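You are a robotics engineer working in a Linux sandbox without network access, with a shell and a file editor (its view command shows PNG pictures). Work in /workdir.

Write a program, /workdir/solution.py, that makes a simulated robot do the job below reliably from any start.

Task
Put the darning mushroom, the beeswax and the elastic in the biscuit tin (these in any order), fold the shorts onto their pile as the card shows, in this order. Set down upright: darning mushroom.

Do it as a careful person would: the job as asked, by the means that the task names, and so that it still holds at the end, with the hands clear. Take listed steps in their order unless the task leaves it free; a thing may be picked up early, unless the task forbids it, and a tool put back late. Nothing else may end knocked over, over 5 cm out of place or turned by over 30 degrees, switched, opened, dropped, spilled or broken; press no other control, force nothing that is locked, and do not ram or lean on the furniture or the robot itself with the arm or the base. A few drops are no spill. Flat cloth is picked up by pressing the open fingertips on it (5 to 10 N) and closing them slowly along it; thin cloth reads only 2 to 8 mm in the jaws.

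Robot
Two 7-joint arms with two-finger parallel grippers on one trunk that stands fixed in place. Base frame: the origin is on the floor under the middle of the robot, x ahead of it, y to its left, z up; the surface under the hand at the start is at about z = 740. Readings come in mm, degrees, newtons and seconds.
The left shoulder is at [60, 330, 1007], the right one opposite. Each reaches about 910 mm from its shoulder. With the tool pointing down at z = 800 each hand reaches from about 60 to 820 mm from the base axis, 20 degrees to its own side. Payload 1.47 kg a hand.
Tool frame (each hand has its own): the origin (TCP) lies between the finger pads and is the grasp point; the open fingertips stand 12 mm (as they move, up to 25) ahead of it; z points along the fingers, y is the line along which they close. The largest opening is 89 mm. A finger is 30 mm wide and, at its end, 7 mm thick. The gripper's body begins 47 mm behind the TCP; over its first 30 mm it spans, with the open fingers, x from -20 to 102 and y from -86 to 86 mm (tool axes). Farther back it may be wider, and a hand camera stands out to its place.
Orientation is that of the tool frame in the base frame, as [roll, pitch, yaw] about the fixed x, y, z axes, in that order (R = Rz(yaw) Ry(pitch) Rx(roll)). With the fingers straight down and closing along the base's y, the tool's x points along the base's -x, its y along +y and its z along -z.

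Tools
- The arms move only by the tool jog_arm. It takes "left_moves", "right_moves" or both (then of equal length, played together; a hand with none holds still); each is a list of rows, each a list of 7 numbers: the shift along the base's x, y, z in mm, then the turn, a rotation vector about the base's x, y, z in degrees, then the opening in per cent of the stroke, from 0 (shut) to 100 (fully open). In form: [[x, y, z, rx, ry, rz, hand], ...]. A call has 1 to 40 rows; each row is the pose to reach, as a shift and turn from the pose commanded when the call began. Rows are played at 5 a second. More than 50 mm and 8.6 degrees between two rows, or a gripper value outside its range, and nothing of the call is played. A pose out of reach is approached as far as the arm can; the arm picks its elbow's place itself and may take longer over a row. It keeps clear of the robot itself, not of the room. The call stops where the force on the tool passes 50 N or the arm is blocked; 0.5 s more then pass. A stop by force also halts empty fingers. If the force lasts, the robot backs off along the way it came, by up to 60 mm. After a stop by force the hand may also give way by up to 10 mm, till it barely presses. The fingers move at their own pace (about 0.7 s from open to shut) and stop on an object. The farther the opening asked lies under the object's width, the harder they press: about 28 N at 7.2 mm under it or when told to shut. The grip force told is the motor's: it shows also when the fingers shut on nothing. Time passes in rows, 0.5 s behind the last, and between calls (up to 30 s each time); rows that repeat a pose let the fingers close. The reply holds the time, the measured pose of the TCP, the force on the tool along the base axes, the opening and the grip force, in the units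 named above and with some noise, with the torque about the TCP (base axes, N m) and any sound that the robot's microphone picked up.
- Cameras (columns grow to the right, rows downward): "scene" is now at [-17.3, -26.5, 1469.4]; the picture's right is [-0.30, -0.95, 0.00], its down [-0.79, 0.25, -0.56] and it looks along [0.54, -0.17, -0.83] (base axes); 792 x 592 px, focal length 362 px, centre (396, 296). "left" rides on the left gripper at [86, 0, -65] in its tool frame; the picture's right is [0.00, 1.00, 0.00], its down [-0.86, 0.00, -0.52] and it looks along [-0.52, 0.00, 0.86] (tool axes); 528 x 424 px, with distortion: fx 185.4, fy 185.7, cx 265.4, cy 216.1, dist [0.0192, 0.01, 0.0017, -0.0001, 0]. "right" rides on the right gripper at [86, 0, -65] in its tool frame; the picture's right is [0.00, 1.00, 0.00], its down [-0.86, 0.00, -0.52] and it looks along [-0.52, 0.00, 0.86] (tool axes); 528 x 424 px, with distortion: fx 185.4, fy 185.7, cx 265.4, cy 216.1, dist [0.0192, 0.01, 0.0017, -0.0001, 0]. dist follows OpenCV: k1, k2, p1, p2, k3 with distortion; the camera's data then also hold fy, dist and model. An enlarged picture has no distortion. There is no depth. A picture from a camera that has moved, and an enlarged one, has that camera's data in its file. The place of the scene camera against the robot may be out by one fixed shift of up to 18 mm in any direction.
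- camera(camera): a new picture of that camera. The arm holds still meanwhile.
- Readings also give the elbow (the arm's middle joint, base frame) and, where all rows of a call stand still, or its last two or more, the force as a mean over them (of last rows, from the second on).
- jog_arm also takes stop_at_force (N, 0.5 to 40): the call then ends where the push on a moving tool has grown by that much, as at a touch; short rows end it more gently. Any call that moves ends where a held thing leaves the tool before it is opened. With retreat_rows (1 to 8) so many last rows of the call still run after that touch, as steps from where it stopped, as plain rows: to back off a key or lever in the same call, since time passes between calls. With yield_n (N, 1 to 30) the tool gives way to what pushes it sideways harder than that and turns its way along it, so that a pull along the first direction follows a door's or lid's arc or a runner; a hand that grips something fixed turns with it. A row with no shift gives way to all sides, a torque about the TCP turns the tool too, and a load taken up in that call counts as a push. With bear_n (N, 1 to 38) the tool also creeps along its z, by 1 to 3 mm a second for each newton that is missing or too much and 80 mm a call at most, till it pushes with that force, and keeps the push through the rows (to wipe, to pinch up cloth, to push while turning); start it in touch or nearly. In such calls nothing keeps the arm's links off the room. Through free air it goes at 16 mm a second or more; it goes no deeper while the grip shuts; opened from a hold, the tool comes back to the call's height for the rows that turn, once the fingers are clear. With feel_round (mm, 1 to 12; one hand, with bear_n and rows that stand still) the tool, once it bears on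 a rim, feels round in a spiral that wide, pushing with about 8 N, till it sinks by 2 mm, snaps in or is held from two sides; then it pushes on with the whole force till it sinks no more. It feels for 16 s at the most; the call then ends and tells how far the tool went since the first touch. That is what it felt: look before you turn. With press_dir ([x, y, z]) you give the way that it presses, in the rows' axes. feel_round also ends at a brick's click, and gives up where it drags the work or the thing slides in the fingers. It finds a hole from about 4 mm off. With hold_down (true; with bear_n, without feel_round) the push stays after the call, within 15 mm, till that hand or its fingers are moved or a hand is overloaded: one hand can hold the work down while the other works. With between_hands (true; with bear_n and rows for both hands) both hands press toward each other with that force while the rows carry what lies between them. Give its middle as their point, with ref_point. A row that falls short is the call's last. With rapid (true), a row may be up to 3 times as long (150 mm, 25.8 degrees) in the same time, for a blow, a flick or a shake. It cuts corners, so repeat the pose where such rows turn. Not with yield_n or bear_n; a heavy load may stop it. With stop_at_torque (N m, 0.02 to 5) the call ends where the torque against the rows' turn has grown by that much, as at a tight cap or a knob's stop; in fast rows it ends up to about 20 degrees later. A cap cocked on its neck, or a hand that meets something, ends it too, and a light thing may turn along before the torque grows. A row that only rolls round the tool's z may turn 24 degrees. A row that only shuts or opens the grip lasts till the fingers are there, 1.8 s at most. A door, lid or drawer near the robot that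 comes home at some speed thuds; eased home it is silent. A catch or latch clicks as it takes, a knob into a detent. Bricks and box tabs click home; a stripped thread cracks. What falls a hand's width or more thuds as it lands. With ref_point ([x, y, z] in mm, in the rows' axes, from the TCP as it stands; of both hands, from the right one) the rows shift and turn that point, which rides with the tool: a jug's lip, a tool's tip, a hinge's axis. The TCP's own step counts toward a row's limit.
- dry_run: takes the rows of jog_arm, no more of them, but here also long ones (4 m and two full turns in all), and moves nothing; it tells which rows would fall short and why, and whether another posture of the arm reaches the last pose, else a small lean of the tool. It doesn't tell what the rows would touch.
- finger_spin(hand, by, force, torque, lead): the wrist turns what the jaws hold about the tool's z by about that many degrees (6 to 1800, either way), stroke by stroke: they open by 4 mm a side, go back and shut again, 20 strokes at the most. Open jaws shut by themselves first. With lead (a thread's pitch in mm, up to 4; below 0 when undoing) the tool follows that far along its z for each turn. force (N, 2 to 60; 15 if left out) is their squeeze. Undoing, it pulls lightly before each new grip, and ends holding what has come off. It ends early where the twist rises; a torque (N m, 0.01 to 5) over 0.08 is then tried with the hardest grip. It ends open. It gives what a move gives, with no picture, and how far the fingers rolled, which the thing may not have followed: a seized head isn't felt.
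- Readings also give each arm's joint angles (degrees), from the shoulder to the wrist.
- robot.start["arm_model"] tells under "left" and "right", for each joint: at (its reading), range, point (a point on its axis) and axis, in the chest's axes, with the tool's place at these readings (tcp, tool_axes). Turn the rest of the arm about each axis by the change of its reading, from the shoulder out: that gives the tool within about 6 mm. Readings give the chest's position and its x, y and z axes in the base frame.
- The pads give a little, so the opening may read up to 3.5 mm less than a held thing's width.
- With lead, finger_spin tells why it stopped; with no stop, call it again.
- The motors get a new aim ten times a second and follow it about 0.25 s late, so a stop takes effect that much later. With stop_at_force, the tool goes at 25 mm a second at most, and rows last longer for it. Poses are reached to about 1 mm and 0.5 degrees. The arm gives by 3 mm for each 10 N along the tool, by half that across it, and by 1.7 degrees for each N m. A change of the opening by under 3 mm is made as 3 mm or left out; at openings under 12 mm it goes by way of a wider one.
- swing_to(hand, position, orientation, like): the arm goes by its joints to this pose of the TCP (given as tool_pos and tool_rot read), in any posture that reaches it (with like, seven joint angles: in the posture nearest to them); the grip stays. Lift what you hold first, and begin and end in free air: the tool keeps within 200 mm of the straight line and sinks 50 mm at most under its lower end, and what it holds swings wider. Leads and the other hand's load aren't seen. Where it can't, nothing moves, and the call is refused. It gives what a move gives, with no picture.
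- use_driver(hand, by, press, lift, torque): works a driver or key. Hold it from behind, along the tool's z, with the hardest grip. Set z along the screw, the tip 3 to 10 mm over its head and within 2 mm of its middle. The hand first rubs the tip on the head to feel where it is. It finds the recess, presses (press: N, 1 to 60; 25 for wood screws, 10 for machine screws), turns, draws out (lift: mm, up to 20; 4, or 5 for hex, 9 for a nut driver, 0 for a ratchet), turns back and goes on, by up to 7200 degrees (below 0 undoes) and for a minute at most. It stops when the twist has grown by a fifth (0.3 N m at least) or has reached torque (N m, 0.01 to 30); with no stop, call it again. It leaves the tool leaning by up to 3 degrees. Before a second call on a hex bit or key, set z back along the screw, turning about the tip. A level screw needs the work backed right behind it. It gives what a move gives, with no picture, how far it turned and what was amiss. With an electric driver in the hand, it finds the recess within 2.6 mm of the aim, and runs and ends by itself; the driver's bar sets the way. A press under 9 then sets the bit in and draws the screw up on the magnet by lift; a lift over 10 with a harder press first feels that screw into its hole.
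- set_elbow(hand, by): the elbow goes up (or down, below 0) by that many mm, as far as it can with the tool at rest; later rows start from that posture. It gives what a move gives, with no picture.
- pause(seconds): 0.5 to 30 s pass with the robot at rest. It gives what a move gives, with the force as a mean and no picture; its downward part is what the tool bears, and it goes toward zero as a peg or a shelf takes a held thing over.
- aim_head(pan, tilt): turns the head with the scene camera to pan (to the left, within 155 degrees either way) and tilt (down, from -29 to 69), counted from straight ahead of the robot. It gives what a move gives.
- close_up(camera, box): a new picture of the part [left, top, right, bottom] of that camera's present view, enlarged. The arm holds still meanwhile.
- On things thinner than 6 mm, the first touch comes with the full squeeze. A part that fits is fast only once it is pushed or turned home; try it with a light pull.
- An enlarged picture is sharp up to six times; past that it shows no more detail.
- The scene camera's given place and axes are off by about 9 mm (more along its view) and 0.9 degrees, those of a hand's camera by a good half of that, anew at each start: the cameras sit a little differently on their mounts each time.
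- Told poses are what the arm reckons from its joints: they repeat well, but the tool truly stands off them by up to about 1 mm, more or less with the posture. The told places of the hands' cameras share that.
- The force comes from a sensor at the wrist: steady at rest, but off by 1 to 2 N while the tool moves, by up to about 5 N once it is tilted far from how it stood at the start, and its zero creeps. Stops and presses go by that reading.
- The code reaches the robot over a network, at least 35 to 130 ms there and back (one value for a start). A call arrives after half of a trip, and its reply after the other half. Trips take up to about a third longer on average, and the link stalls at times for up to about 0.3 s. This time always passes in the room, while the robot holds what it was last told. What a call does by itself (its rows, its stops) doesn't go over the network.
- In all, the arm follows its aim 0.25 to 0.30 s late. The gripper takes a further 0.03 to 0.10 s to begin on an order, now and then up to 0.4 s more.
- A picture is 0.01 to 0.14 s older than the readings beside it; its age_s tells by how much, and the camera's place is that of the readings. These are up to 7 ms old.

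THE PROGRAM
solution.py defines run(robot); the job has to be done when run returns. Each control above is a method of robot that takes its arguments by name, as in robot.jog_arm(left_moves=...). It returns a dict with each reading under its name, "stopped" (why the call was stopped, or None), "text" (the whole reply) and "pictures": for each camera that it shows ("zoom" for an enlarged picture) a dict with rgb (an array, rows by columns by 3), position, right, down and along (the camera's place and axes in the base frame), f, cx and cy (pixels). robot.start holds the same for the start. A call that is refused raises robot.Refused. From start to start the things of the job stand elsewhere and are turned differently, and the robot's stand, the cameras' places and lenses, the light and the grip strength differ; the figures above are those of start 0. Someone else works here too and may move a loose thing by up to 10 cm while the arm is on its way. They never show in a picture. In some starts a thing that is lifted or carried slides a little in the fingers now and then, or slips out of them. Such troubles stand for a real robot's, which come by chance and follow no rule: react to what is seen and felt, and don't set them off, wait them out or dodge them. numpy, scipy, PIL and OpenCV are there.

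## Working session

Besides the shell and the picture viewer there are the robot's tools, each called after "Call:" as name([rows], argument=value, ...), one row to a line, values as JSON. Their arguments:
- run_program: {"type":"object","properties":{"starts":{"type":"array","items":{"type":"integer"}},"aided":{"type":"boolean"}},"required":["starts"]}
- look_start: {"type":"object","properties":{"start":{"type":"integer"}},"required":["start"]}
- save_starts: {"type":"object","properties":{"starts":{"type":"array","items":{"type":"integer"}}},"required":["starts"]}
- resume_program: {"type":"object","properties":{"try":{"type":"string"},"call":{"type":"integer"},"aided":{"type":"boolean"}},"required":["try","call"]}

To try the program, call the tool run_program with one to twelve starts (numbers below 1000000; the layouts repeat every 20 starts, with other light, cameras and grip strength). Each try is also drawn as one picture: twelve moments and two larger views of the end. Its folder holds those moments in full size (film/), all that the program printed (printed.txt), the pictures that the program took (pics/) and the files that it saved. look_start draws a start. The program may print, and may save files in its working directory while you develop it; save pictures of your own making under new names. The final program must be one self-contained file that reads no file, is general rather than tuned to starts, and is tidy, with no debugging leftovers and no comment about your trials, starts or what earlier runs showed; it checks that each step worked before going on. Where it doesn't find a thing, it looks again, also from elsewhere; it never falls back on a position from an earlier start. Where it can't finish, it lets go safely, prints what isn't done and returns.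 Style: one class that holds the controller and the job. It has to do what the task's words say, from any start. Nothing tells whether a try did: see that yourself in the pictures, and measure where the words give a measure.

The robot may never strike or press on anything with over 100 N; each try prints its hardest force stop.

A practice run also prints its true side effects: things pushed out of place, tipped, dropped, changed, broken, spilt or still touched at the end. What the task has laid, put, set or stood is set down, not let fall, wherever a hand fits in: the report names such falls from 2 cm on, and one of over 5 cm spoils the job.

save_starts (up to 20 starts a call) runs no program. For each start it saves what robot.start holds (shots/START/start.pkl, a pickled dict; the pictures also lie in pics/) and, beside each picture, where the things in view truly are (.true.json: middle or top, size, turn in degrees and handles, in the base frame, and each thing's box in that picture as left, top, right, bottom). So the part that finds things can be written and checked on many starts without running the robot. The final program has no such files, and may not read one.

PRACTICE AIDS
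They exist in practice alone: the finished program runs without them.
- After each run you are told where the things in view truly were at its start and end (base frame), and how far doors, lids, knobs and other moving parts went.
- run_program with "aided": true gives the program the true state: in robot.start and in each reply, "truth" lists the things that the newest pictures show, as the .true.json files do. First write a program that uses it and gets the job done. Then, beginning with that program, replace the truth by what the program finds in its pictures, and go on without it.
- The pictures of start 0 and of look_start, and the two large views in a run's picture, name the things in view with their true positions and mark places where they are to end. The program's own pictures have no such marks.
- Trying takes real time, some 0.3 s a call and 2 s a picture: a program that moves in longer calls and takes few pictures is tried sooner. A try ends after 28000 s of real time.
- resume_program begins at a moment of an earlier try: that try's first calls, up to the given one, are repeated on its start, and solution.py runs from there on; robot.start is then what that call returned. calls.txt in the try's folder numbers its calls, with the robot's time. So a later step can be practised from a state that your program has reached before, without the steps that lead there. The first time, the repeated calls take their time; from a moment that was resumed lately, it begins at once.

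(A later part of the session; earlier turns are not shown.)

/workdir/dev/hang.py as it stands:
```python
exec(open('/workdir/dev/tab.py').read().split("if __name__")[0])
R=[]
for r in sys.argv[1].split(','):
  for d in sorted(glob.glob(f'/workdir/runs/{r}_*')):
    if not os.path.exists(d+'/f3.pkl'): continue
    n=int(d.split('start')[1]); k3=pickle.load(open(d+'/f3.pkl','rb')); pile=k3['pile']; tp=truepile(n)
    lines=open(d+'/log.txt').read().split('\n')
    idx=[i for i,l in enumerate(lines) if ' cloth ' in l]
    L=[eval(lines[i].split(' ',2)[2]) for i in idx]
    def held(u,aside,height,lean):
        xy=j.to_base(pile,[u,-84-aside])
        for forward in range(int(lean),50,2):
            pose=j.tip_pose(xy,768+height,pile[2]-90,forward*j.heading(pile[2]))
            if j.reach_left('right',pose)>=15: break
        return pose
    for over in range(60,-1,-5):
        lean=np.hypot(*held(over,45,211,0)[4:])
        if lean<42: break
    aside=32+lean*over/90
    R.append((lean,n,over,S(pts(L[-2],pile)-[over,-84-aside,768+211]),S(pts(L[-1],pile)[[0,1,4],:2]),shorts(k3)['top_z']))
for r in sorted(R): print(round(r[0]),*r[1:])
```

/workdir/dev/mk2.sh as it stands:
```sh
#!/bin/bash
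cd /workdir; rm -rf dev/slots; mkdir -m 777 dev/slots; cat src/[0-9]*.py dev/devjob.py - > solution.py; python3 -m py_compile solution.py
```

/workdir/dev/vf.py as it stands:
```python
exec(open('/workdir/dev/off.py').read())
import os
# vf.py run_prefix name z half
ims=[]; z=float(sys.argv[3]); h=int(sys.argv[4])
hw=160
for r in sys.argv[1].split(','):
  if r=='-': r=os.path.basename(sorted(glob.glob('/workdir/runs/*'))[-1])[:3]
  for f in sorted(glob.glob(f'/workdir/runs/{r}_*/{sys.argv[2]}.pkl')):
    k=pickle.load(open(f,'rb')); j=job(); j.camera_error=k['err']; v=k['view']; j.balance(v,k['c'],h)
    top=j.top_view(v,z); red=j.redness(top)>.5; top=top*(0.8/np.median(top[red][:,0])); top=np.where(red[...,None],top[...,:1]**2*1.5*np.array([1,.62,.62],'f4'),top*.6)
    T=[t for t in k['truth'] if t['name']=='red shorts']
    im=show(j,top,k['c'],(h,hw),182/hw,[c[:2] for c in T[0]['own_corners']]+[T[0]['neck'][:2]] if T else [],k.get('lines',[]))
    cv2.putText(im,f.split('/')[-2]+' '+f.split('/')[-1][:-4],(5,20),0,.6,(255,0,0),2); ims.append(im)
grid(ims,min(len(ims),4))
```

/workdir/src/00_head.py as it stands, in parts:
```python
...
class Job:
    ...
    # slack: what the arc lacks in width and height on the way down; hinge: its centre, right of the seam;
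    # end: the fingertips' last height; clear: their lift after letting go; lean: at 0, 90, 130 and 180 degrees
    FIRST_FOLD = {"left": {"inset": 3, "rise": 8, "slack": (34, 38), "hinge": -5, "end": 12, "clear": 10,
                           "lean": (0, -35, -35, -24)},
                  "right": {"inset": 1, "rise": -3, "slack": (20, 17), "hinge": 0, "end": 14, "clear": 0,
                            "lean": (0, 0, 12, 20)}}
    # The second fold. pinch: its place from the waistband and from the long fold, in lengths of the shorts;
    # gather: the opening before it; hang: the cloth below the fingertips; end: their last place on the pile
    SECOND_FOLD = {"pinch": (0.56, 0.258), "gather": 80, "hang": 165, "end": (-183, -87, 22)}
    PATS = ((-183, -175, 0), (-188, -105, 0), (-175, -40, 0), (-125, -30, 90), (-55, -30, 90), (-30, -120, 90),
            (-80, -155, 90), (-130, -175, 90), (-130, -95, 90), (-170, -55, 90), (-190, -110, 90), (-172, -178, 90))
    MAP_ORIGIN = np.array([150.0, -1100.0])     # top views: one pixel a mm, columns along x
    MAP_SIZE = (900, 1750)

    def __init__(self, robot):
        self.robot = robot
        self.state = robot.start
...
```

Call:
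resume_program(try="050_start350", call=100, aided=true)

```text
start 350: the program ran to its end; ended at 273 s after 51 calls; force stops 0; side effects: none; picture: runs/068_start350/film.png
truly, at the start (base frame, mm): darning mushroom middle [455.0, 72.0, 768.0], turned 166.0 degrees; biscuit tin top [645.0, 55.0, 744.0], turned -90.0 degrees; beeswax middle [415.0, 178.0, 750.0], turned -81.0 degrees; elastic middle [482.0, -42.0, 753.0], turned -82.0 degrees; red shorts middle [609.0, -330.0, 743.0], its own corners (two of the hem, then the upper outer ends) [[428.0, -90.0, 748.0], [428.0, -570.0, 748.0], [792.0, -478.0, 748.0], [791.0, -186.0, 752.0]], the middle of its top edge [792.0, -330.0, 742.0], 100% lying open; biscuit tin middle [645.0, 55.0, 757.0], turned -90.0 degrees
truly, at the end (base frame, mm): darning mushroom middle [623.0, 79.0, 772.0], turned 129.0 degrees; biscuit tin top [645.0, 55.0, 744.0], turned -90.0 degrees; beeswax middle [613.0, 22.0, 754.0], turned -90.0 degrees; elastic middle [686.0, 42.0, 756.0], turned -135.0 degrees; red shorts middle [611.0, -712.0, 782.0], its own corners (two of the hem, then the upper outer ends) [[663.0, -774.0, 772.0], [674.0, -796.0, 773.0], [719.0, -760.0, 774.0], [715.0, -765.0, 789.0]], the middle of its top edge [731.0, -627.0, 784.0], 29% lying open; folded red shorts middle [624.0, -723.0, 763.0], turned -88.0 degrees; folded red shorts middle [610.0, -737.0, 747.0], turned -91.0 degrees
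VARIANT {'lim': 33} lift [[-37,-89,-147],[-8,-84,-160],[35,75,-175]] over 10 lean 32 hang [[-62,-27,-162],[-49,-48,-167],[46,70,-173]]
top0 812.0 P8.4 7.9 ext [-220. -218.] [6. 2.] top 799.0 [[-71,-167,772],[-60,-189,773],[-14,-155,774],[-18,-160,789],[3,-23,784]]
```

Call:
resume_program(try="050_start350", call=100, aided=true)

```text
start 350: the program ran to its end; ended at 273 s after 51 calls; force stops 0; side effects: none; picture: runs/069_start350/film.png
truly, at the start (base frame, mm): darning mushroom middle [455.0, 72.0, 768.0], turned 166.0 degrees; biscuit tin top [645.0, 55.0, 744.0], turned -90.0 degrees; beeswax middle [415.0, 178.0, 750.0], turned -81.0 degrees; elastic middle [482.0, -42.0, 753.0], turned -82.0 degrees; red shorts middle [609.0, -330.0, 743.0], its own corners (two of the hem, then the upper outer ends) [[428.0, -90.0, 748.0], [428.0, -570.0, 748.0], [792.0, -478.0, 748.0], [791.0, -186.0, 752.0]], the middle of its top edge [792.0, -330.0, 742.0], 100% lying open; biscuit tin middle [645.0, 55.0, 757.0], turned -90.0 degrees
truly, at the end (base frame, mm): darning mushroom middle [623.0, 79.0, 772.0], turned 129.0 degrees; biscuit tin top [645.0, 55.0, 744.0], turned -90.0 degrees; beeswax middle [613.0, 22.0, 754.0], turned -90.0 degrees; elastic middle [686.0, 42.0, 756.0], turned -135.0 degrees; red shorts middle [618.0, -710.0, 782.0], its own corners (two of the hem, then the upper outer ends) [[666.0, -783.0, 772.0], [684.0, -828.0, 770.0], [733.0, -753.0, 774.0], [724.0, -749.0, 795.0]], the middle of its top edge [730.0, -612.0, 784.0], 31% lying open; folded red shorts middle [624.0, -723.0, 763.0], turned -88.0 degrees; folded red shorts middle [610.0, -737.0, 747.0], turned -91.0 degrees
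VARIANT {'b': 10} lift [[-34,-94,-141],[-5,-91,-154],[53,79,-176]] over 45 lean 42 hang [[-47,-31,-162],[-26,-50,-165],[45,74,-176]]
top0 818.0 P7.9 7.7 ext [-212. -217.] [6. 2.] top 799.0 [[-68,-176,772],[-52,-222,770],[0,-149,774],[-9,-144,795],[2,-8,784]]
```

Call:
resume_program(try="050_start350", call=100, aided=true)

```text
start 350: the program ran to its end; ended at 265 s after 51 calls; force stops 0; side effects: none; picture: runs/070_start350/film.png
truly, at the start (base frame, mm): darning mushroom middle [455.0, 72.0, 768.0], turned 166.0 degrees; biscuit tin top [645.0, 55.0, 744.0], turned -90.0 degrees; beeswax middle [415.0, 178.0, 750.0], turned -81.0 degrees; elastic middle [482.0, -42.0, 753.0], turned -82.0 degrees; red shorts middle [609.0, -330.0, 743.0], its own corners (two of the hem, then the upper outer ends) [[428.0, -90.0, 748.0], [428.0, -570.0, 748.0], [792.0, -478.0, 748.0], [791.0, -186.0, 752.0]], the middle of its top edge [792.0, -330.0, 742.0], 100% lying open; biscuit tin middle [645.0, 55.0, 757.0], turned -90.0 degrees
truly, at the end (base frame, mm): darning mushroom middle [623.0, 79.0, 772.0], turned 129.0 degrees; biscuit tin top [645.0, 55.0, 744.0], turned -90.0 degrees; beeswax middle [613.0, 22.0, 754.0], turned -90.0 degrees; elastic middle [686.0, 42.0, 756.0], turned -135.0 degrees; red shorts middle [613.0, -710.0, 782.0], its own corners (two of the hem, then the upper outer ends) [[673.0, -782.0, 772.0], [684.0, -812.0, 784.0], [722.0, -752.0, 776.0], [722.0, -744.0, 789.0]], the middle of its top edge [723.0, -608.0, 779.0], 30% lying open; folded red shorts middle [624.0, -723.0, 763.0], turned -88.0 degrees; folded red shorts middle [610.0, -737.0, 747.0], turned -91.0 degrees
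VARIANT {'yaw0': 25} lift [[-39,-91,-146],[-10,-87,-159],[34,75,-175]] over 55 lean 42 hang [[-50,-28,-158],[-32,-42,-159],[49,46,-181]]
top0 812.0 P7.9 7.7 ext [-214. -218.] [-1.  2.] top 799.0 [[-61,-175,772],[-51,-206,784],[-11,-147,776],[-10,-139,789],[-4,-4,779]]
```

Call:
resume_program(try="050_start350", call=100, aided=true)

```text
start 350: the program ran to its end; ended at 268 s after 51 calls; force stops 0; side effects: none; picture: runs/071_start350/film.png
truly, at the start (base frame, mm): darning mushroom middle [455.0, 72.0, 768.0], turned 166.0 degrees; biscuit tin top [645.0, 55.0, 744.0], turned -90.0 degrees; beeswax middle [415.0, 178.0, 750.0], turned -81.0 degrees; elastic middle [482.0, -42.0, 753.0], turned -82.0 degrees; red shorts middle [609.0, -330.0, 743.0], its own corners (two of the hem, then the upper outer ends) [[428.0, -90.0, 748.0], [428.0, -570.0, 748.0], [792.0, -478.0, 748.0], [791.0, -186.0, 752.0]], the middle of its top edge [792.0, -330.0, 742.0], 100% lying open; biscuit tin middle [645.0, 55.0, 757.0], turned -90.0 degrees
truly, at the end (base frame, mm): darning mushroom middle [623.0, 79.0, 772.0], turned 129.0 degrees; biscuit tin top [645.0, 55.0, 744.0], turned -90.0 degrees; beeswax middle [613.0, 22.0, 754.0], turned -90.0 degrees; elastic middle [686.0, 42.0, 756.0], turned -135.0 degrees; red shorts middle [613.0, -709.0, 781.0], its own corners (two of the hem, then the upper outer ends) [[665.0, -765.0, 772.0], [684.0, -817.0, 771.0], [726.0, -743.0, 775.0], [719.0, -753.0, 791.0]], the middle of its top edge [725.0, -615.0, 783.0], 30% lying open; folded red shorts middle [624.0, -723.0, 763.0], turned -88.0 degrees; folded red shorts middle [610.0, -737.0, 747.0], turned -91.0 degrees
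VARIANT {'side0': -12} lift [[-39,-91,-146],[-11,-87,-159],[34,76,-175]] over 10 lean 42 hang [[-43,-29,-173],[-24,-49,-177],[29,91,-163]]
top0 809.0 P7.9 7.7 ext [-217. -217.] [-0.  3.] top 798.0 [[-68,-158,772],[-51,-211,771],[-6,-139,775],[-14,-148,791],[-2,-11,783]]
```

```bash
cd /workdir && sed -i 's/"pinch": (0.56, 0.258), "gather": 80, "hang": 165, "end": (-183, -87, 22)/"pinch": (0.56, 0.275), "gather": 80, "hang": 165, "end": (-184, -91, 22)/' src/00_head.py && grep -n SECOND_FOLD src/00_head.py && echo "STEREO=False" | dev/mk2.sh
```

```text
50:    SECOND_FOLD = {"pinch": (0.56, 0.275), "gather": 80, "hang": 165, "end": (-184, -91, 22)}
```

Call:
run_program(starts=[322,320,324,327,331,332,333,334,335,338,325,337], aided=true)

```text
start 322: the program ran to its end; ended at 278 s after 150 calls; force stops 0; side effects: none; picture: runs/072_start322/film.png
truly, at the start (base frame, mm): darning mushroom middle [488.0, 239.0, 768.0], turned 158.0 degrees; biscuit tin top [695.0, 105.0, 744.0], turned -90.0 degrees; beeswax middle [434.0, -74.0, 750.0], turned -160.0 degrees; elastic middle [474.0, 158.0, 753.0], turned 10.0 degrees; red shorts middle [659.0, -280.0, 743.0], its own corners (two of the hem, then the upper outer ends) [[478.0, -40.0, 748.0], [478.0, -520.0, 748.0], [842.0, -428.0, 748.0], [841.0, -136.0, 752.0]], the middle of its top edge [842.0, -280.0, 742.0], 100% lying open; biscuit tin middle [695.0, 105.0, 757.0], turned -90.0 degrees
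truly, at the end (base frame, mm): darning mushroom middle [674.0, 123.0, 772.0], turned -80.0 degrees; biscuit tin top [695.0, 105.0, 744.0], turned -90.0 degrees; beeswax middle [662.0, 74.0, 754.0], turned -90.0 degrees; elastic middle [730.0, 93.0, 756.0], turned 142.0 degrees; red shorts middle [717.0, -699.0, 782.0], its own corners (two of the hem, then the upper outer ends) [[733.0, -760.0, 772.0], [750.0, -791.0, 772.0], [809.0, -779.0, 774.0], [800.0, -769.0, 797.0]], the middle of its top edge [858.0, -648.0, 785.0], 29% lying open
P2.3/8.4 2.3/8.4 2.3/8.1 P8.4 8.4 8.1 8.1 ext [-222. -219.] [12.  1.] top 801.0 [[-87,-156,772],[-63,-182,772],[-9,-156,774],[-20,-149,797],[7,-17,785]]
Done: the things are in the tin and the shorts lie folded on their pile.

start 320: the program ran to its end; ended at 253 s after 151 calls; force stops 0; side effects: none; picture: runs/072_start320/film.png
truly, at the start (base frame, mm): darning mushroom middle [369.0, 120.0, 768.0], turned 37.0 degrees; biscuit tin top [595.0, 55.0, 744.0], turned -90.0 degrees; beeswax middle [430.0, -31.0, 750.0], turned 159.0 degrees; elastic middle [362.0, 13.0, 753.0], turned 163.0 degrees; red shorts middle [559.0, -330.0, 743.0], its own corners (two of the hem, then the upper outer ends) [[378.0, -90.0, 748.0], [378.0, -570.0, 748.0], [742.0, -478.0, 748.0], [741.0, -186.0, 752.0]], the middle of its top edge [742.0, -330.0, 742.0], 100% lying open; biscuit tin middle [595.0, 55.0, 757.0], turned -90.0 degrees
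truly, at the end (base frame, mm): darning mushroom middle [610.0, 31.0, 772.0], turned 2.0 degrees; biscuit tin top [595.0, 55.0, 744.0], turned -90.0 degrees; beeswax middle [628.0, 87.0, 754.0], turned -89.0 degrees; elastic middle [555.0, 65.0, 756.0], turned 140.0 degrees; red shorts middle [596.0, -713.0, 780.0], its own corners (two of the hem, then the upper outer ends) [[629.0, -828.0, 772.0], [641.0, -833.0, 780.0], [691.0, -785.0, 774.0], [691.0, -783.0, 786.0]], the middle of its top edge [731.0, -646.0, 780.0], 31% lying open; folded red shorts middle [607.0, -729.0, 763.0], turned -99.0 degrees; folded red shorts middle [593.0, -729.0, 747.0], turned -101.0 degrees
P7.2/6.8 2.4/3.2 2.4/3.2 P12.0 10.0 8.4 8.4 ext [-218. -219.] [4. 4.] top 796.0 [[-70,-210,772],[-58,-213,780],[-15,-159,774],[-15,-157,786],[4,-16,780]]
Done: the things are in the tin and the shorts lie folded on their pile.

start 324: the program ran to its end; ended at 272 s after 151 calls; force stops 0; side effects: none; picture: runs/072_start324/film.png
truly, at the start (base frame, mm): darning mushroom middle [608.0, 285.0, 768.0], turned 149.0 degrees; biscuit tin top [695.0, 155.0, 744.0], turned -90.0 degrees; beeswax middle [559.0, 102.0, 750.0], turned -147.0 degrees; elastic middle [446.0, 79.0, 753.0], turned -108.0 degrees; red shorts middle [659.0, -230.0, 743.0], its own corners (two of the hem, then the upper outer ends) [[478.0, 10.0, 748.0], [478.0, -470.0, 748.0], [842.0, -378.0, 748.0], [841.0, -86.0, 752.0]], the middle of its top edge [842.0, -230.0, 742.0], 100% lying open; biscuit tin middle [695.0, 155.0, 757.0], turned -90.0 degrees
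truly, at the end (base frame, mm): darning mushroom middle [670.0, 176.0, 772.0], turned -96.0 degrees; biscuit tin top [695.0, 155.0, 744.0], turned -90.0 degrees; beeswax middle [663.0, 121.0, 754.0], turned -90.0 degrees; elastic middle [736.0, 139.0, 756.0], turned 35.0 degrees; red shorts middle [560.0, -593.0, 782.0], its own corners (two of the hem, then the upper outer ends) [[586.0, -663.0, 772.0], [625.0, -706.0, 778.0], [673.0, -632.0, 774.0], [670.0, -625.0, 798.0]], the middle of its top edge [670.0, -489.0, 783.0], 29% lying open; folded red shorts middle [577.0, -605.0, 763.0], turned -89.0 degrees; folded red shorts middle [563.0, -618.0, 747.0], turned -91.0 degrees
P6.9/5.5 5.5/4.8 5.5/3.7 P9.9 8.1 7.6 8.1 ext [-221. -218.] [-1. -1.] top 806.0 [[-98,-174,772],[-61,-218,778],[-10,-146,774],[-13,-139,798],[-8,-3,783]]
Done: the things are in the tin and the shorts lie folded on their pile.

start 327: the program ran to its end; ended at 266 s after 151 calls; force stops 0; side effects: none; picture: runs/072_start327/film.png
truly, at the start (base frame, mm): darning mushroom middle [559.0, 373.0, 768.0], turned -109.0 degrees; biscuit tin top [695.0, 205.0, 744.0], turned -90.0 degrees; beeswax middle [507.0, 201.0, 750.0], turned 89.0 degrees; elastic middle [544.0, 119.0, 753.0], turned -4.0 degrees; red shorts middle [659.0, -180.0, 743.0], its own corners (two of the hem, then the upper outer ends) [[478.0, 60.0, 748.0], [478.0, -420.0, 748.0], [842.0, -328.0, 748.0], [841.0, -36.0, 752.0]], the middle of its top edge [842.0, -180.0, 742.0], 100% lying open; biscuit tin middle [695.0, 205.0, 757.0], turned -90.0 degrees
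truly, at the end (base frame, mm): darning mushroom middle [666.0, 233.0, 772.0], turned -4.0 degrees; biscuit tin top [695.0, 205.0, 744.0], turned -90.0 degrees; beeswax middle [662.0, 174.0, 754.0], turned 89.0 degrees; elastic middle [734.0, 192.0, 756.0], turned 134.0 degrees; red shorts middle [647.0, -563.0, 781.0], its own corners (two of the hem, then the upper outer ends) [[686.0, -648.0, 772.0], [714.0, -678.0, 774.0], [765.0, -600.0, 775.0], [752.0, -589.0, 798.0]], the middle of its top edge [755.0, -456.0, 780.0], 31% lying open; folded red shorts middle [655.0, -581.0, 763.0], turned -87.0 degrees; folded red shorts middle [641.0, -595.0, 747.0], turned -90.0 degrees
P2.3/6.5 2.3/4.6 2.3/4.6 P8.0 8.0 8.0 8.0 ext [-211. -217.] [0. 1.] top 799.0 [[-79,-185,772],[-52,-216,774],[2,-141,775],[-10,-130,798],[0,2,780]]
Done: the things are in the tin and the shorts lie folded on their pile.

start 331: the program ran to its end; ended at 292 s after 158 calls; force stops 0; side effects: none; picture: runs/072_start331/film.png
truly, at the start (base frame, mm): darning mushroom middle [469.0, 200.0, 768.0], turned -100.0 degrees; biscuit tin top [645.0, 205.0, 744.0], turned -90.0 degrees; beeswax middle [440.0, 110.0, 750.0], turned -64.0 degrees; elastic middle [427.0, 289.0, 753.0], turned 96.0 degrees; red shorts middle [609.0, -180.0, 743.0], its own corners (two of the hem, then the upper outer ends) [[428.0, 60.0, 748.0], [428.0, -420.0, 748.0], [792.0, -328.0, 748.0], [791.0, -36.0, 752.0]], the middle of its top edge [792.0, -180.0, 742.0], 100% lying open; biscuit tin middle [645.0, 205.0, 757.0], turned -90.0 degrees
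truly, at the end (base frame, mm): darning mushroom middle [620.0, 231.0, 772.0], turned 24.0 degrees; biscuit tin top [645.0, 205.0, 744.0], turned -90.0 degrees; beeswax middle [613.0, 171.0, 754.0], turned -90.0 degrees; elastic middle [685.0, 192.0, 756.0], turned -148.0 degrees; red shorts middle [634.0, -573.0, 781.0], its own corners (two of the hem, then the upper outer ends) [[667.0, -657.0, 775.0], [717.0, -681.0, 775.0], [749.0, -603.0, 776.0], [751.0, -590.0, 791.0]], the middle of its top edge [734.0, -460.0, 776.0], 31% lying open; folded red shorts middle [649.0, -589.0, 763.0], turned -79.0 degrees; folded red shorts middle [639.0, -598.0, 747.0], turned -82.0 degrees
56 miss darning mushroom; P6.7/4.1 2.4/4.1 2.4/4.1 P11.3 10.8 10.3 10.1 ext [-218. -217.] [2. 5.] top 797.0 [[-103,-186,775],[-59,-220,775],[-12,-150,776],[-7,-138,791],[1,-7,776]]
Done: the things are in the tin and the shorts lie folded on their pile.

start 332: the program ran to its end; ended at 264 s after 152 calls; force stops 0; side effects: none; picture: runs/072_start332/film.png
truly, at the start (base frame, mm): darning mushroom middle [375.0, 107.0, 768.0], turned -42.0 degrees; biscuit tin top [545.0, 105.0, 744.0], turned -90.0 degrees; beeswax middle [301.0, -12.0, 750.0], turned -109.0 degrees; elastic middle [418.0, 204.0, 753.0], turned -129.0 degrees; red shorts middle [509.0, -280.0, 743.0], its own corners (two of the hem, then the upper outer ends) [[328.0, -40.0, 748.0], [328.0, -520.0, 748.0], [692.0, -428.0, 748.0], [691.0, -136.0, 752.0]], the middle of its top edge [692.0, -280.0, 742.0], 100% lying open; biscuit tin middle [545.0, 105.0, 757.0], turned -90.0 degrees; card middle [838.0, -157.0, 873.0], turned -97.0 degrees
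truly, at the end (base frame, mm): darning mushroom middle [560.0, 79.0, 772.0], turned -76.0 degrees; biscuit tin top [545.0, 105.0, 744.0], turned -90.0 degrees; beeswax middle [578.0, 137.0, 754.0], turned -90.0 degrees; elastic middle [506.0, 115.0, 756.0], turned 180.0 degrees; red shorts middle [499.0, -652.0, 780.0], its own corners (two of the hem, then the upper outer ends) [[539.0, -774.0, 772.0], [553.0, -780.0, 775.0], [612.0, -700.0, 774.0], [603.0, -693.0, 795.0]], the middle of its top edge [618.0, -554.0, 779.0], 32% lying open; folded red shorts middle [508.0, -667.0, 763.0], turned -92.0 degrees; folded red shorts middle [492.0, -675.0, 747.0], turned -94.0 degrees
P2.9/6.1 2.3/3.2 2.3/3.2 P10.7 10.7 8.4 8.1 ext [-214. -230.] [1. 1.] top 795.0 [[-73,-222,772],[-59,-228,775],[-1,-147,774],[-10,-140,795],[1,-1,779]]
Done: the things are in the tin and the shorts lie folded on their pile.

start 333: the program ran to its end; ended at 289 s after 151 calls; force stops 0; side effects: none; picture: runs/072_start333/film.png
truly, at the start (base frame, mm): darning mushroom middle [368.0, 395.0, 768.0], turned 82.0 degrees; biscuit tin top [595.0, 255.0, 744.0], turned -90.0 degrees; beeswax middle [451.0, 305.0, 750.0], turned 122.0 degrees; elastic middle [339.0, 233.0, 753.0], turned 135.0 degrees; red shorts middle [559.0, -130.0, 743.0], its own corners (two of the hem, then the upper outer ends) [[378.0, 110.0, 748.0], [378.0, -370.0, 748.0], [742.0, -278.0, 748.0], [741.0, 15.0, 752.0]], the middle of its top edge [742.0, -130.0, 742.0], 100% lying open; biscuit tin middle [595.0, 255.0, 757.0], turned -90.0 degrees
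truly, at the end (base frame, mm): darning mushroom middle [579.0, 278.0, 772.0], turned 180.0 degrees; biscuit tin top [595.0, 255.0, 744.0], turned -90.0 degrees; beeswax middle [563.0, 222.0, 754.0], turned 90.0 degrees; elastic middle [634.0, 241.0, 756.0], turned -97.0 degrees; red shorts middle [603.0, -510.0, 781.0], its own corners (two of the hem, then the upper outer ends) [[588.0, -633.0, 772.0], [607.0, -644.0, 778.0], [689.0, -597.0, 774.0], [684.0, -590.0, 792.0]], the middle of its top edge [748.0, -466.0, 781.0], 31% lying open; folded red shorts middle [606.0, -533.0, 763.0], turned -114.0 degrees; folded red shorts middle [599.0, -519.0, 747.0], turned -117.0 degrees; biscuit tin middle [595.0, 255.0, 757.0], turned -90.0 degrees
P7.2/6.9 2.4/6.3 2.4/6.3 P7.5 7.2 7.2 7.2 ext [-216. -222.] [-2.  3.] top 801.0 [[-79,-215,772],[-57,-217,778],[-1,-141,774],[-9,-136,792],[-1,2,781]]
Done: the things are in the tin and the shorts lie folded on their pile.

start 334: the program ran to its end; ended at 279 s after 151 calls; force stops 0; side effects: none; picture: runs/072_start334/film.png
truly, at the start (base frame, mm): darning mushroom middle [576.0, 313.0, 768.0], turned -131.0 degrees; biscuit tin top [645.0, 155.0, 744.0], turned -90.0 degrees; beeswax middle [502.0, 151.0, 750.0], turned -29.0 degrees; elastic middle [437.0, 67.0, 753.0], turned 105.0 degrees; red shorts middle [609.0, -230.0, 743.0], its own corners (two of the hem, then the upper outer ends) [[428.0, 10.0, 748.0], [428.0, -470.0, 748.0], [792.0, -378.0, 748.0], [791.0, -86.0, 752.0]], the middle of its top edge [792.0, -230.0, 742.0], 100% lying open; biscuit tin middle [645.0, 155.0, 757.0], turned -90.0 degrees
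truly, at the end (base frame, mm): darning mushroom middle [618.0, 183.0, 772.0], turned -20.0 degrees; biscuit tin top [645.0, 155.0, 744.0], turned -90.0 degrees; beeswax middle [614.0, 123.0, 754.0], turned -90.0 degrees; elastic middle [683.0, 142.0, 756.0], turned -110.0 degrees; red shorts middle [542.0, -622.0, 781.0], its own corners (two of the hem, then the upper outer ends) [[584.0, -732.0, 772.0], [596.0, -741.0, 783.0], [657.0, -667.0, 774.0], [646.0, -658.0, 790.0]], the middle of its top edge [657.0, -524.0, 781.0], 30% lying open; folded red shorts middle [548.0, -638.0, 763.0], turned -92.0 degrees; folded red shorts middle [532.0, -646.0, 747.0], turned -95.0 degrees
P6.0/6.0 2.3/4.8 2.3/4.8 P8.1 8.1 8.1 8.1 ext [-211. -217.] [ 0. -0.] top 803.0 [[-69,-209,772],[-57,-217,783],[2,-142,774],[-9,-133,790],[-1,0,781]]
Done: the things are in the tin and the shorts lie folded on their pile.

start 335: the program ran to its end; ended at 280 s after 160 calls; force stops 0; side effects: none; picture: runs/072_start335/film.png
truly, at the start (base frame, mm): darning mushroom middle [434.0, 315.0, 768.0], turned 157.0 degrees; biscuit tin top [645.0, 255.0, 744.0], turned -90.0 degrees; beeswax middle [482.0, 150.0, 750.0], turned 31.0 degrees; elastic middle [411.0, 188.0, 753.0], turned 30.0 degrees; red shorts middle [609.0, -130.0, 743.0], its own corners (two of the hem, then the upper outer ends) [[428.0, 110.0, 748.0], [428.0, -370.0, 748.0], [792.0, -278.0, 748.0], [791.0, 14.0, 752.0]], the middle of its top edge [792.0, -130.0, 742.0], 100% lying open; biscuit tin middle [645.0, 255.0, 757.0], turned -90.0 degrees
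truly, at the end (base frame, mm): darning mushroom middle [618.0, 286.0, 772.0], turned -91.0 degrees; biscuit tin top [645.0, 255.0, 744.0], turned -90.0 degrees; beeswax middle [612.0, 225.0, 754.0], turned 90.0 degrees; elastic middle [682.0, 243.0, 756.0], turned 163.0 degrees; red shorts middle [553.0, -520.0, 780.0], its own corners (two of the hem, then the upper outer ends) [[635.0, -611.0, 772.0], [655.0, -608.0, 774.0], [677.0, -521.0, 774.0], [663.0, -520.0, 803.0]], the middle of its top edge [629.0, -390.0, 784.0], 32% lying open; folded red shorts middle [567.0, -531.0, 763.0], turned -68.0 degrees; folded red shorts middle [551.0, -536.0, 747.0], turned -71.0 degrees
41 miss elastic; P2.3/4.4 2.3/3.9 2.3/3.9 P8.1 8.1 7.5 7.5 ext [-218. -221.] [3. 2.] top 803.0 [[-74,-214,772],[-54,-219,774],[0,-147,774],[-13,-141,803],[4,-8,784]]
Done: the things are in the tin and the shorts lie folded on their pile.

start 338: the program ran to its end; ended at 285 s after 161 calls; force stops 0; side effects: none; picture: runs/072_start338/film.png
truly, at the start (base frame, mm): darning mushroom middle [530.0, 160.0, 768.0], turned 20.0 degrees; biscuit tin top [695.0, 105.0, 744.0], turned -90.0 degrees; beeswax middle [531.0, 12.0, 750.0], turned 127.0 degrees; elastic middle [450.0, 3.0, 753.0], turned -93.0 degrees; red shorts middle [659.0, -280.0, 743.0], its own corners (two of the hem, then the upper outer ends) [[478.0, -40.0, 748.0], [478.0, -520.0, 748.0], [842.0, -428.0, 748.0], [841.0, -135.0, 752.0]], the middle of its top edge [842.0, -280.0, 742.0], 100% lying open; biscuit tin middle [695.0, 105.0, 757.0], turned -90.0 degrees; folded red shorts middle [581.0, -676.0, 763.0], turned -80.0 degrees; folded red shorts middle [570.0, -686.0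, 747.0], turned -82.0 degrees; card middle [977.0, -274.0, 873.0], turned -88.0 degrees
truly, at the end (base frame, mm): darning mushroom middle [712.0, 84.0, 772.0], turned 63.0 degrees; biscuit tin top [695.0, 105.0, 744.0], turned -90.0 degrees; beeswax middle [729.0, 137.0, 754.0], turned 91.0 degrees; elastic middle [653.0, 114.0, 756.0], turned -93.0 degrees; red shorts middle [568.0, -663.0, 782.0], its own corners (two of the hem, then the upper outer ends) [[605.0, -733.0, 772.0], [652.0, -768.0, 775.0], [689.0, -687.0, 774.0], [677.0, -670.0, 802.0]], the middle of its top edge [662.0, -543.0, 779.0], 30% lying open; folded red shorts middle [581.0, -676.0, 763.0], turned -80.0 degrees; folded red shorts middle [570.0, -686.0, 747.0], turned -82.0 degrees
26 miss beeswax; P2.4/4.8 2.4/4.0 2.4/4.0 P10.8 7.7 7.7 7.7 ext [-218. -219.] [-1. -0.] top 805.0 [[-95,-175,772],[-55,-219,775],[-3,-147,774],[-12,-128,802],[-1,0,779]]
Done: the things are in the tin and the shorts lie folded on their pile.

start 325: the program ran to its end; ended at 279 s after 150 calls; force stops 0; side effects: none; picture: runs/072_start325/film.png
truly, at the start (base frame, mm): darning mushroom middle [507.0, 342.0, 768.0], turned -57.0 degrees; biscuit tin top [695.0, 205.0, 744.0], turned -90.0 degrees; beeswax middle [524.0, 81.0, 750.0], turned 165.0 degrees; elastic middle [502.0, 194.0, 753.0], turned 90.0 degrees; red shorts middle [659.0, -180.0, 743.0], its own corners (two of the hem, then the upper outer ends) [[478.0, 60.0, 747.0], [478.0, -420.0, 748.0], [842.0, -328.0, 748.0], [841.0, -36.0, 751.0]], the middle of its top edge [842.0, -180.0, 742.0], 100% lying open
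truly, at the end (base frame, mm): darning mushroom middle [723.0, 181.0, 772.0], turned 54.0 degrees; biscuit tin top [695.0, 205.0, 744.0], turned -90.0 degrees; beeswax middle [719.0, 237.0, 754.0], turned -180.0 degrees; elastic middle [655.0, 217.0, 756.0], turned -144.0 degrees; red shorts middle [678.0, -564.0, 781.0], its own corners (two of the hem, then the upper outer ends) [[703.0, -682.0, 772.0], [727.0, -689.0, 774.0], [785.0, -622.0, 774.0], [777.0, -608.0, 800.0]], the middle of its top edge [803.0, -477.0, 780.0], 32% lying open; folded red shorts middle [684.0, -580.0, 763.0], turned -97.0 degrees; folded red shorts middle [669.0, -583.0, 747.0], turned -99.0 degrees
P5.9/6.9 2.3/5.9 2.3/6.3 P11.2 10.9 7.9 7.9 ext [-214. -222.] [1. 1.] top 800.0 [[-77,-213,772],[-52,-217,774],[-1,-145,774],[-11,-132,800],[1,0,780]]
Done: the things are in the tin and the shorts lie folded on their pile.

start 337: the program ran to its end; ended at 279 s after 154 calls; force stops 0; side effects: none; picture: runs/072_start337/film.png
truly, at the start (base frame, mm): darning mushroom middle [492.0, 324.0, 768.0], turned 0.0 degrees; biscuit tin top [545.0, 155.0, 744.0], turned -90.0 degrees; beeswax middle [368.0, 285.0, 750.0], turned 178.0 degrees; elastic middle [356.0, 171.0, 753.0], turned 140.0 degrees; red shorts middle [509.0, -230.0, 743.0], its own corners (two of the hem, then the upper outer ends) [[328.0, 10.0, 748.0], [328.0, -470.0, 748.0], [692.0, -378.0, 748.0], [691.0, -86.0, 752.0]], the middle of its top edge [692.0, -230.0, 742.0], 100% lying open; biscuit tin middle [545.0, 155.0, 757.0], turned -90.0 degrees; card middle [800.0, -105.0, 873.0], turned -89.0 degrees
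truly, at the end (base frame, mm): darning mushroom middle [555.0, 127.0, 772.0], turned 21.0 degrees; biscuit tin top [545.0, 155.0, 744.0], turned -90.0 degrees; beeswax middle [581.0, 182.0, 754.0], turned 90.0 degrees; elastic middle [504.0, 165.0, 756.0], turned 99.0 degrees; red shorts middle [476.0, -634.0, 780.0], its own corners (two of the hem, then the upper outer ends) [[569.0, -715.0, 772.0], [591.0, -707.0, 775.0], [598.0, -617.0, 774.0], [586.0, -618.0, 797.0]], the middle of its top edge [526.0, -490.0, 779.0], 32% lying open; folded red shorts middle [491.0, -645.0, 763.0], turned -61.0 degrees; folded red shorts middle [471.0, -646.0, 747.0], turned -63.0 degrees
P7.3/7.3 2.3/3.1 2.3/3.1 P10.9 10.4 7.5 7.5 ext [-218. -223.] [0. 3.] top 797.0 [[-75,-214,772],[-52,-218,775],[-1,-143,774],[-12,-138,797],[0,2,779]]
Done: the things are in the tin and the shorts lie folded on their pile.
```

```bash
cd /workdir && python3 dev/vf.py - f3 785 160
```

```text
(no output)
```

View /workdir/view/o.png

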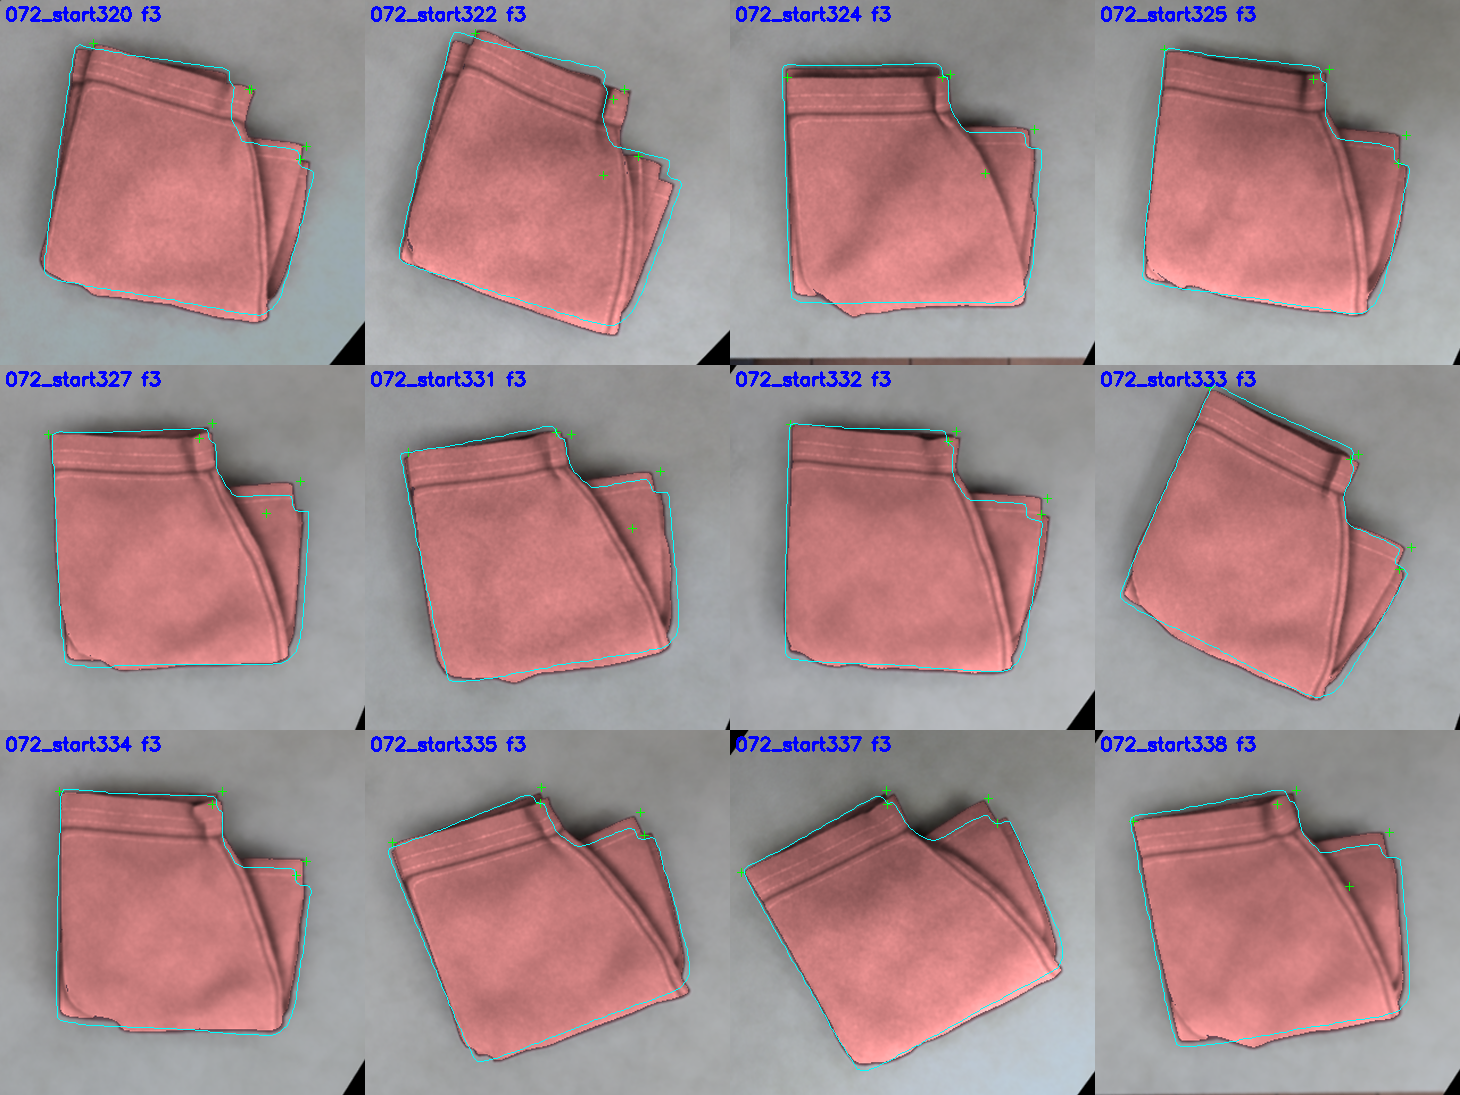

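```bash
cd /workdir && sed -i 's/-84-aside/-91-aside/g' dev/hang.py && python3 dev/hang.py 072; for s in 331:56 335:41 338:26; do n=${s#*:}; echo == $s; awk -v n=$n '$1>=n-7 && $1<=n+3' runs/072_start${s%:*}/log.txt | cut -c1-118; done
```

```text
0 337 60 [[-21,-83,-144],[6,-72,-164],[1,-48,-187],[42,-26,-163],[34,81,-183]] [[-74,-213],[-52,-217],[0,-5]] 797.0
6 335 60 [[-40,-81,-144],[-6,-74,-161],[9,-46,-184],[52,-26,-158],[43,77,-179]] [[-72,-213],[-54,-218],[4,-15]] 803.0
12 332 60 [[-27,-81,-145],[6,-86,-161],[10,-40,-187],[50,-21,-159],[46,89,-175]] [[-69,-219],[-57,-226],[0,-5]] 795.0
16 334 60 [[-50,-74,-150],[-22,-86,-159],[33,-41,-183],[65,-28,-154],[44,86,-174]] [[-68,-208],[-54,-216],[-2,-5]] 803.0
16 333 60 [[-50,-73,-147],[-23,-78,-158],[18,-40,-185],[56,-29,-159],[39,83,-177]] [[-76,-212],[-56,-214],[-2,-6]] 801.0
18 324 60 [[-61,-61,-148],[-43,-83,-154],[33,-38,-178],[58,-45,-158],[44,80,-176]] [[-97,-171],[-59,-213],[-5,-8]] 806.0
26 338 60 [[-54,-56,-152],[-30,-71,-160],[45,-41,-179],[82,-28,-144],[33,79,-179]] [[-94,-175],[-56,-217],[-1,-7]] 805.0
32 331 60 [[-65,-42,-151],[-40,-54,-165],[55,-42,-174],[77,-42,-158],[20,78,-186]] [[-104,-186],[-60,-219],[1,-10]] 797.0
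32 327 60 [[-65,-27,-157],[-49,-44,-169],[40,-46,-183],[74,-36,-149],[45,75,-178]] [[-77,-185],[-52,-214],[-2,-4]] 799.0
38 325 60 [[-46,-54,-161],[-21,-70,-167],[64,-47,-174],[94,-42,-139],[44,80,-178]] [[-75,-208],[-53,-216],[0,-4]] 800.0
40 320 60 [[-56,-64,-157],[-27,-72,-163],[36,-55,-167],[58,-61,-152],[56,73,-176]] [[-70,-210],[-58,-214],[3,-22]] 796.0
48 322 0 [[-53,-19,-161],[-33,-37,-168],[65,-46,-171],[87,-43,-134],[44,73,-177]] [[-87,-156],[-65,-183],[5,-22]] 801.0
== 331:56
49 jog_arm 80.6 {} l [683.9, 192.5, 840.1] F[0.0, -0.1, -0.3] o56.4 g0.0 [11, 40, 1, 80, 0, 59, 13] e[286, 282, 1196] 
50 jog_arm 81.6 {} l [683.9, 192.2, 909.1] F[-0.1, 0.1, -0.8] o88.8 g0.1 [11, 36, 1, 74, 0, 68, 12] e[273, 286, 1209] 
51 swing_to 85.4 {} l [690.7, 213.7, 933.0] F[-0.5, -0.2, -0.5] o88.8 g0.2 [-9, 46, 31, 59, -12, 83, -141] e[303, 344,
53 swing_to 87.3 {} l [504.1, 210.8, 924.7] F[-0.8, -0.5, -0.4] o88.8 g0.1 [2, 11, 9, 108, 6, 74, -153] e[168, 315, 12
55 jog_arm 89.3 {} l [469.1, 197.8, 840.2] F[-0.3, -0.3, 0.0] o41.5 g0.1 [8, 3, 9, 135, 0, 40, -110] e[130, 311, 1296]
56 picked darning mushroom None
57 jog_arm 90.5 {} l [468.8, 198.1, 908.5] F[-0.1, -0.1, -0.7] o41.5 g0.1 [8, -3, 9, 130, 1, 52, -111] e[93, 316, 1303
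58 jog_arm 91.8 {} l [469.7, 197.9, 909.6] F[-0.2, -0.3, -0.3] o88.8 g0.1 [8, -3, 9, 130, 1, 52, -111] e[93, 316, 1303
59 swing_to 93.6 {} l [504.9, 209.8, 924.9] F[-0.5, -0.3, -0.6] o88.8 g0.0 [4, 11, 7, 108, 6, 74, -153] e[169, 314, 12
== 335:41
35 swing_to 50.0 {} l [447.1, 194.7, 924.4] F[0.2, 0.1, 0.2] o88.9 g0.1 [9, 2, 6, 119, 7, 72, -155] e[123, 314, 1297] 
37 jog_arm 52.0 {} l [409.4, 188.8, 839.5] F[-0.2, 0.1, -0.1] o68.1 g0.1 [11, -5, 10, 146, 1, 38, -111] e[81, 315, 130
39 jog_arm 52.9 {} l [409.7, 187.7, 839.7] F[0.1, 0.3, -0.2] o68.1 g0.0 [11, -5, 10, 146, 1, 38, -111] e[81, 315, 1304
40 jog_arm 56.3 {'stop_at_force': 4} l [409.3, 187.2, 784.2] F[-0.3, 0.3, 1.1] o68.1 g0.2 [11, 3, 10, 148, -1, 28, -10
41 jog_arm 57.4 {} l [409.7, 186.9, 840.3] F[0.4, 0.3, 0.3] o68.1 g0.1 [11, -5, 11, 146, 1, 38, -110] e[81, 315, 1304]
41 picked elastic None
42 jog_arm 58.4 {} l [409.1, 187.6, 908.9] F[0.1, 0.2, 0.1] o68.1 g0.2 [11, -13, 10, 141, 3, 52, -112] e[39, 325, 1303
43 jog_arm 59.9 {} l [408.9, 187.8, 909.3] F[0.0, 0.1, 0.1] o88.9 g0.1 [11, -13, 10, 141, 3, 52, -112] e[39, 325, 1303
44 swing_to 61.5 {} l [446.6, 195.8, 923.6] F[0.2, 0.1, 0.0] o88.9 g0.1 [11, 2, 4, 120, 7, 71, -155] e[120, 314, 1298]
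== 338:26
20 jog_arm 32.1 {} l [533.0, 12.9, 839.2] F[0.1, -0.1, -0.2] o51.9 g0.2 [29, 27, 5, 102, -3, 50, -15] e[215, 238, 1243
22 jog_arm 33.2 {} l [531.5, 12.7, 840.6] F[-0.1, -0.4, 0.0] o51.9 g0.1 [29, 26, 5, 102, -2, 50, -16] e[214, 238, 1245
23 jog_arm 36.8 {'stop_at_force': 4} l [531.2, 12.7, 768.0] F[-0.3, -0.1, -0.2] o51.9 g0.0 [29, 34, 5, 104, -4, 41, -1
24 jog_arm 38.8 {} l [531.1, 12.7, 768.0] F[-0.3, -0.1, -0.2] o0.0 g22.5 [29, 34, 5, 104, -4, 41, -15] e[239, 224, 122
25 jog_arm 40.2 {} l [531.0, 12.6, 768.0] F[-0.1, 0.0, -0.4] o51.9 g0.1 [29, 34, 5, 104, -4, 41, -15] e[239, 224, 1220
26 jog_arm 41.2 {} l [531.3, 13.0, 840.0] F[0.1, 0.2, -0.7] o51.9 g0.1 [28, 26, 6, 103, -3, 50, -16] e[214, 240, 1245]
26 picked beeswax None
27 jog_arm 42.3 {} l [531.3, 12.9, 909.0] F[-0.5, -0.1, -0.8] o51.9 g0.1 [28, 21, 6, 98, -2, 59, -16] e[195, 251, 1260
28 jog_arm 43.7 {} l [531.4, 12.8, 909.5] F[-0.2, 0.0, -0.3] o88.9 g0.1 [28, 21, 6, 98, -2, 59, -16] e[195, 251, 1260]
29 swing_to 46.9 {} l [569.2, 14.1, 925.2] F[-0.8, -0.2, -0.4] o88.9 g0.0 [11, 44, 28, 63, -10, 89, -141] e[286, 257, 
```

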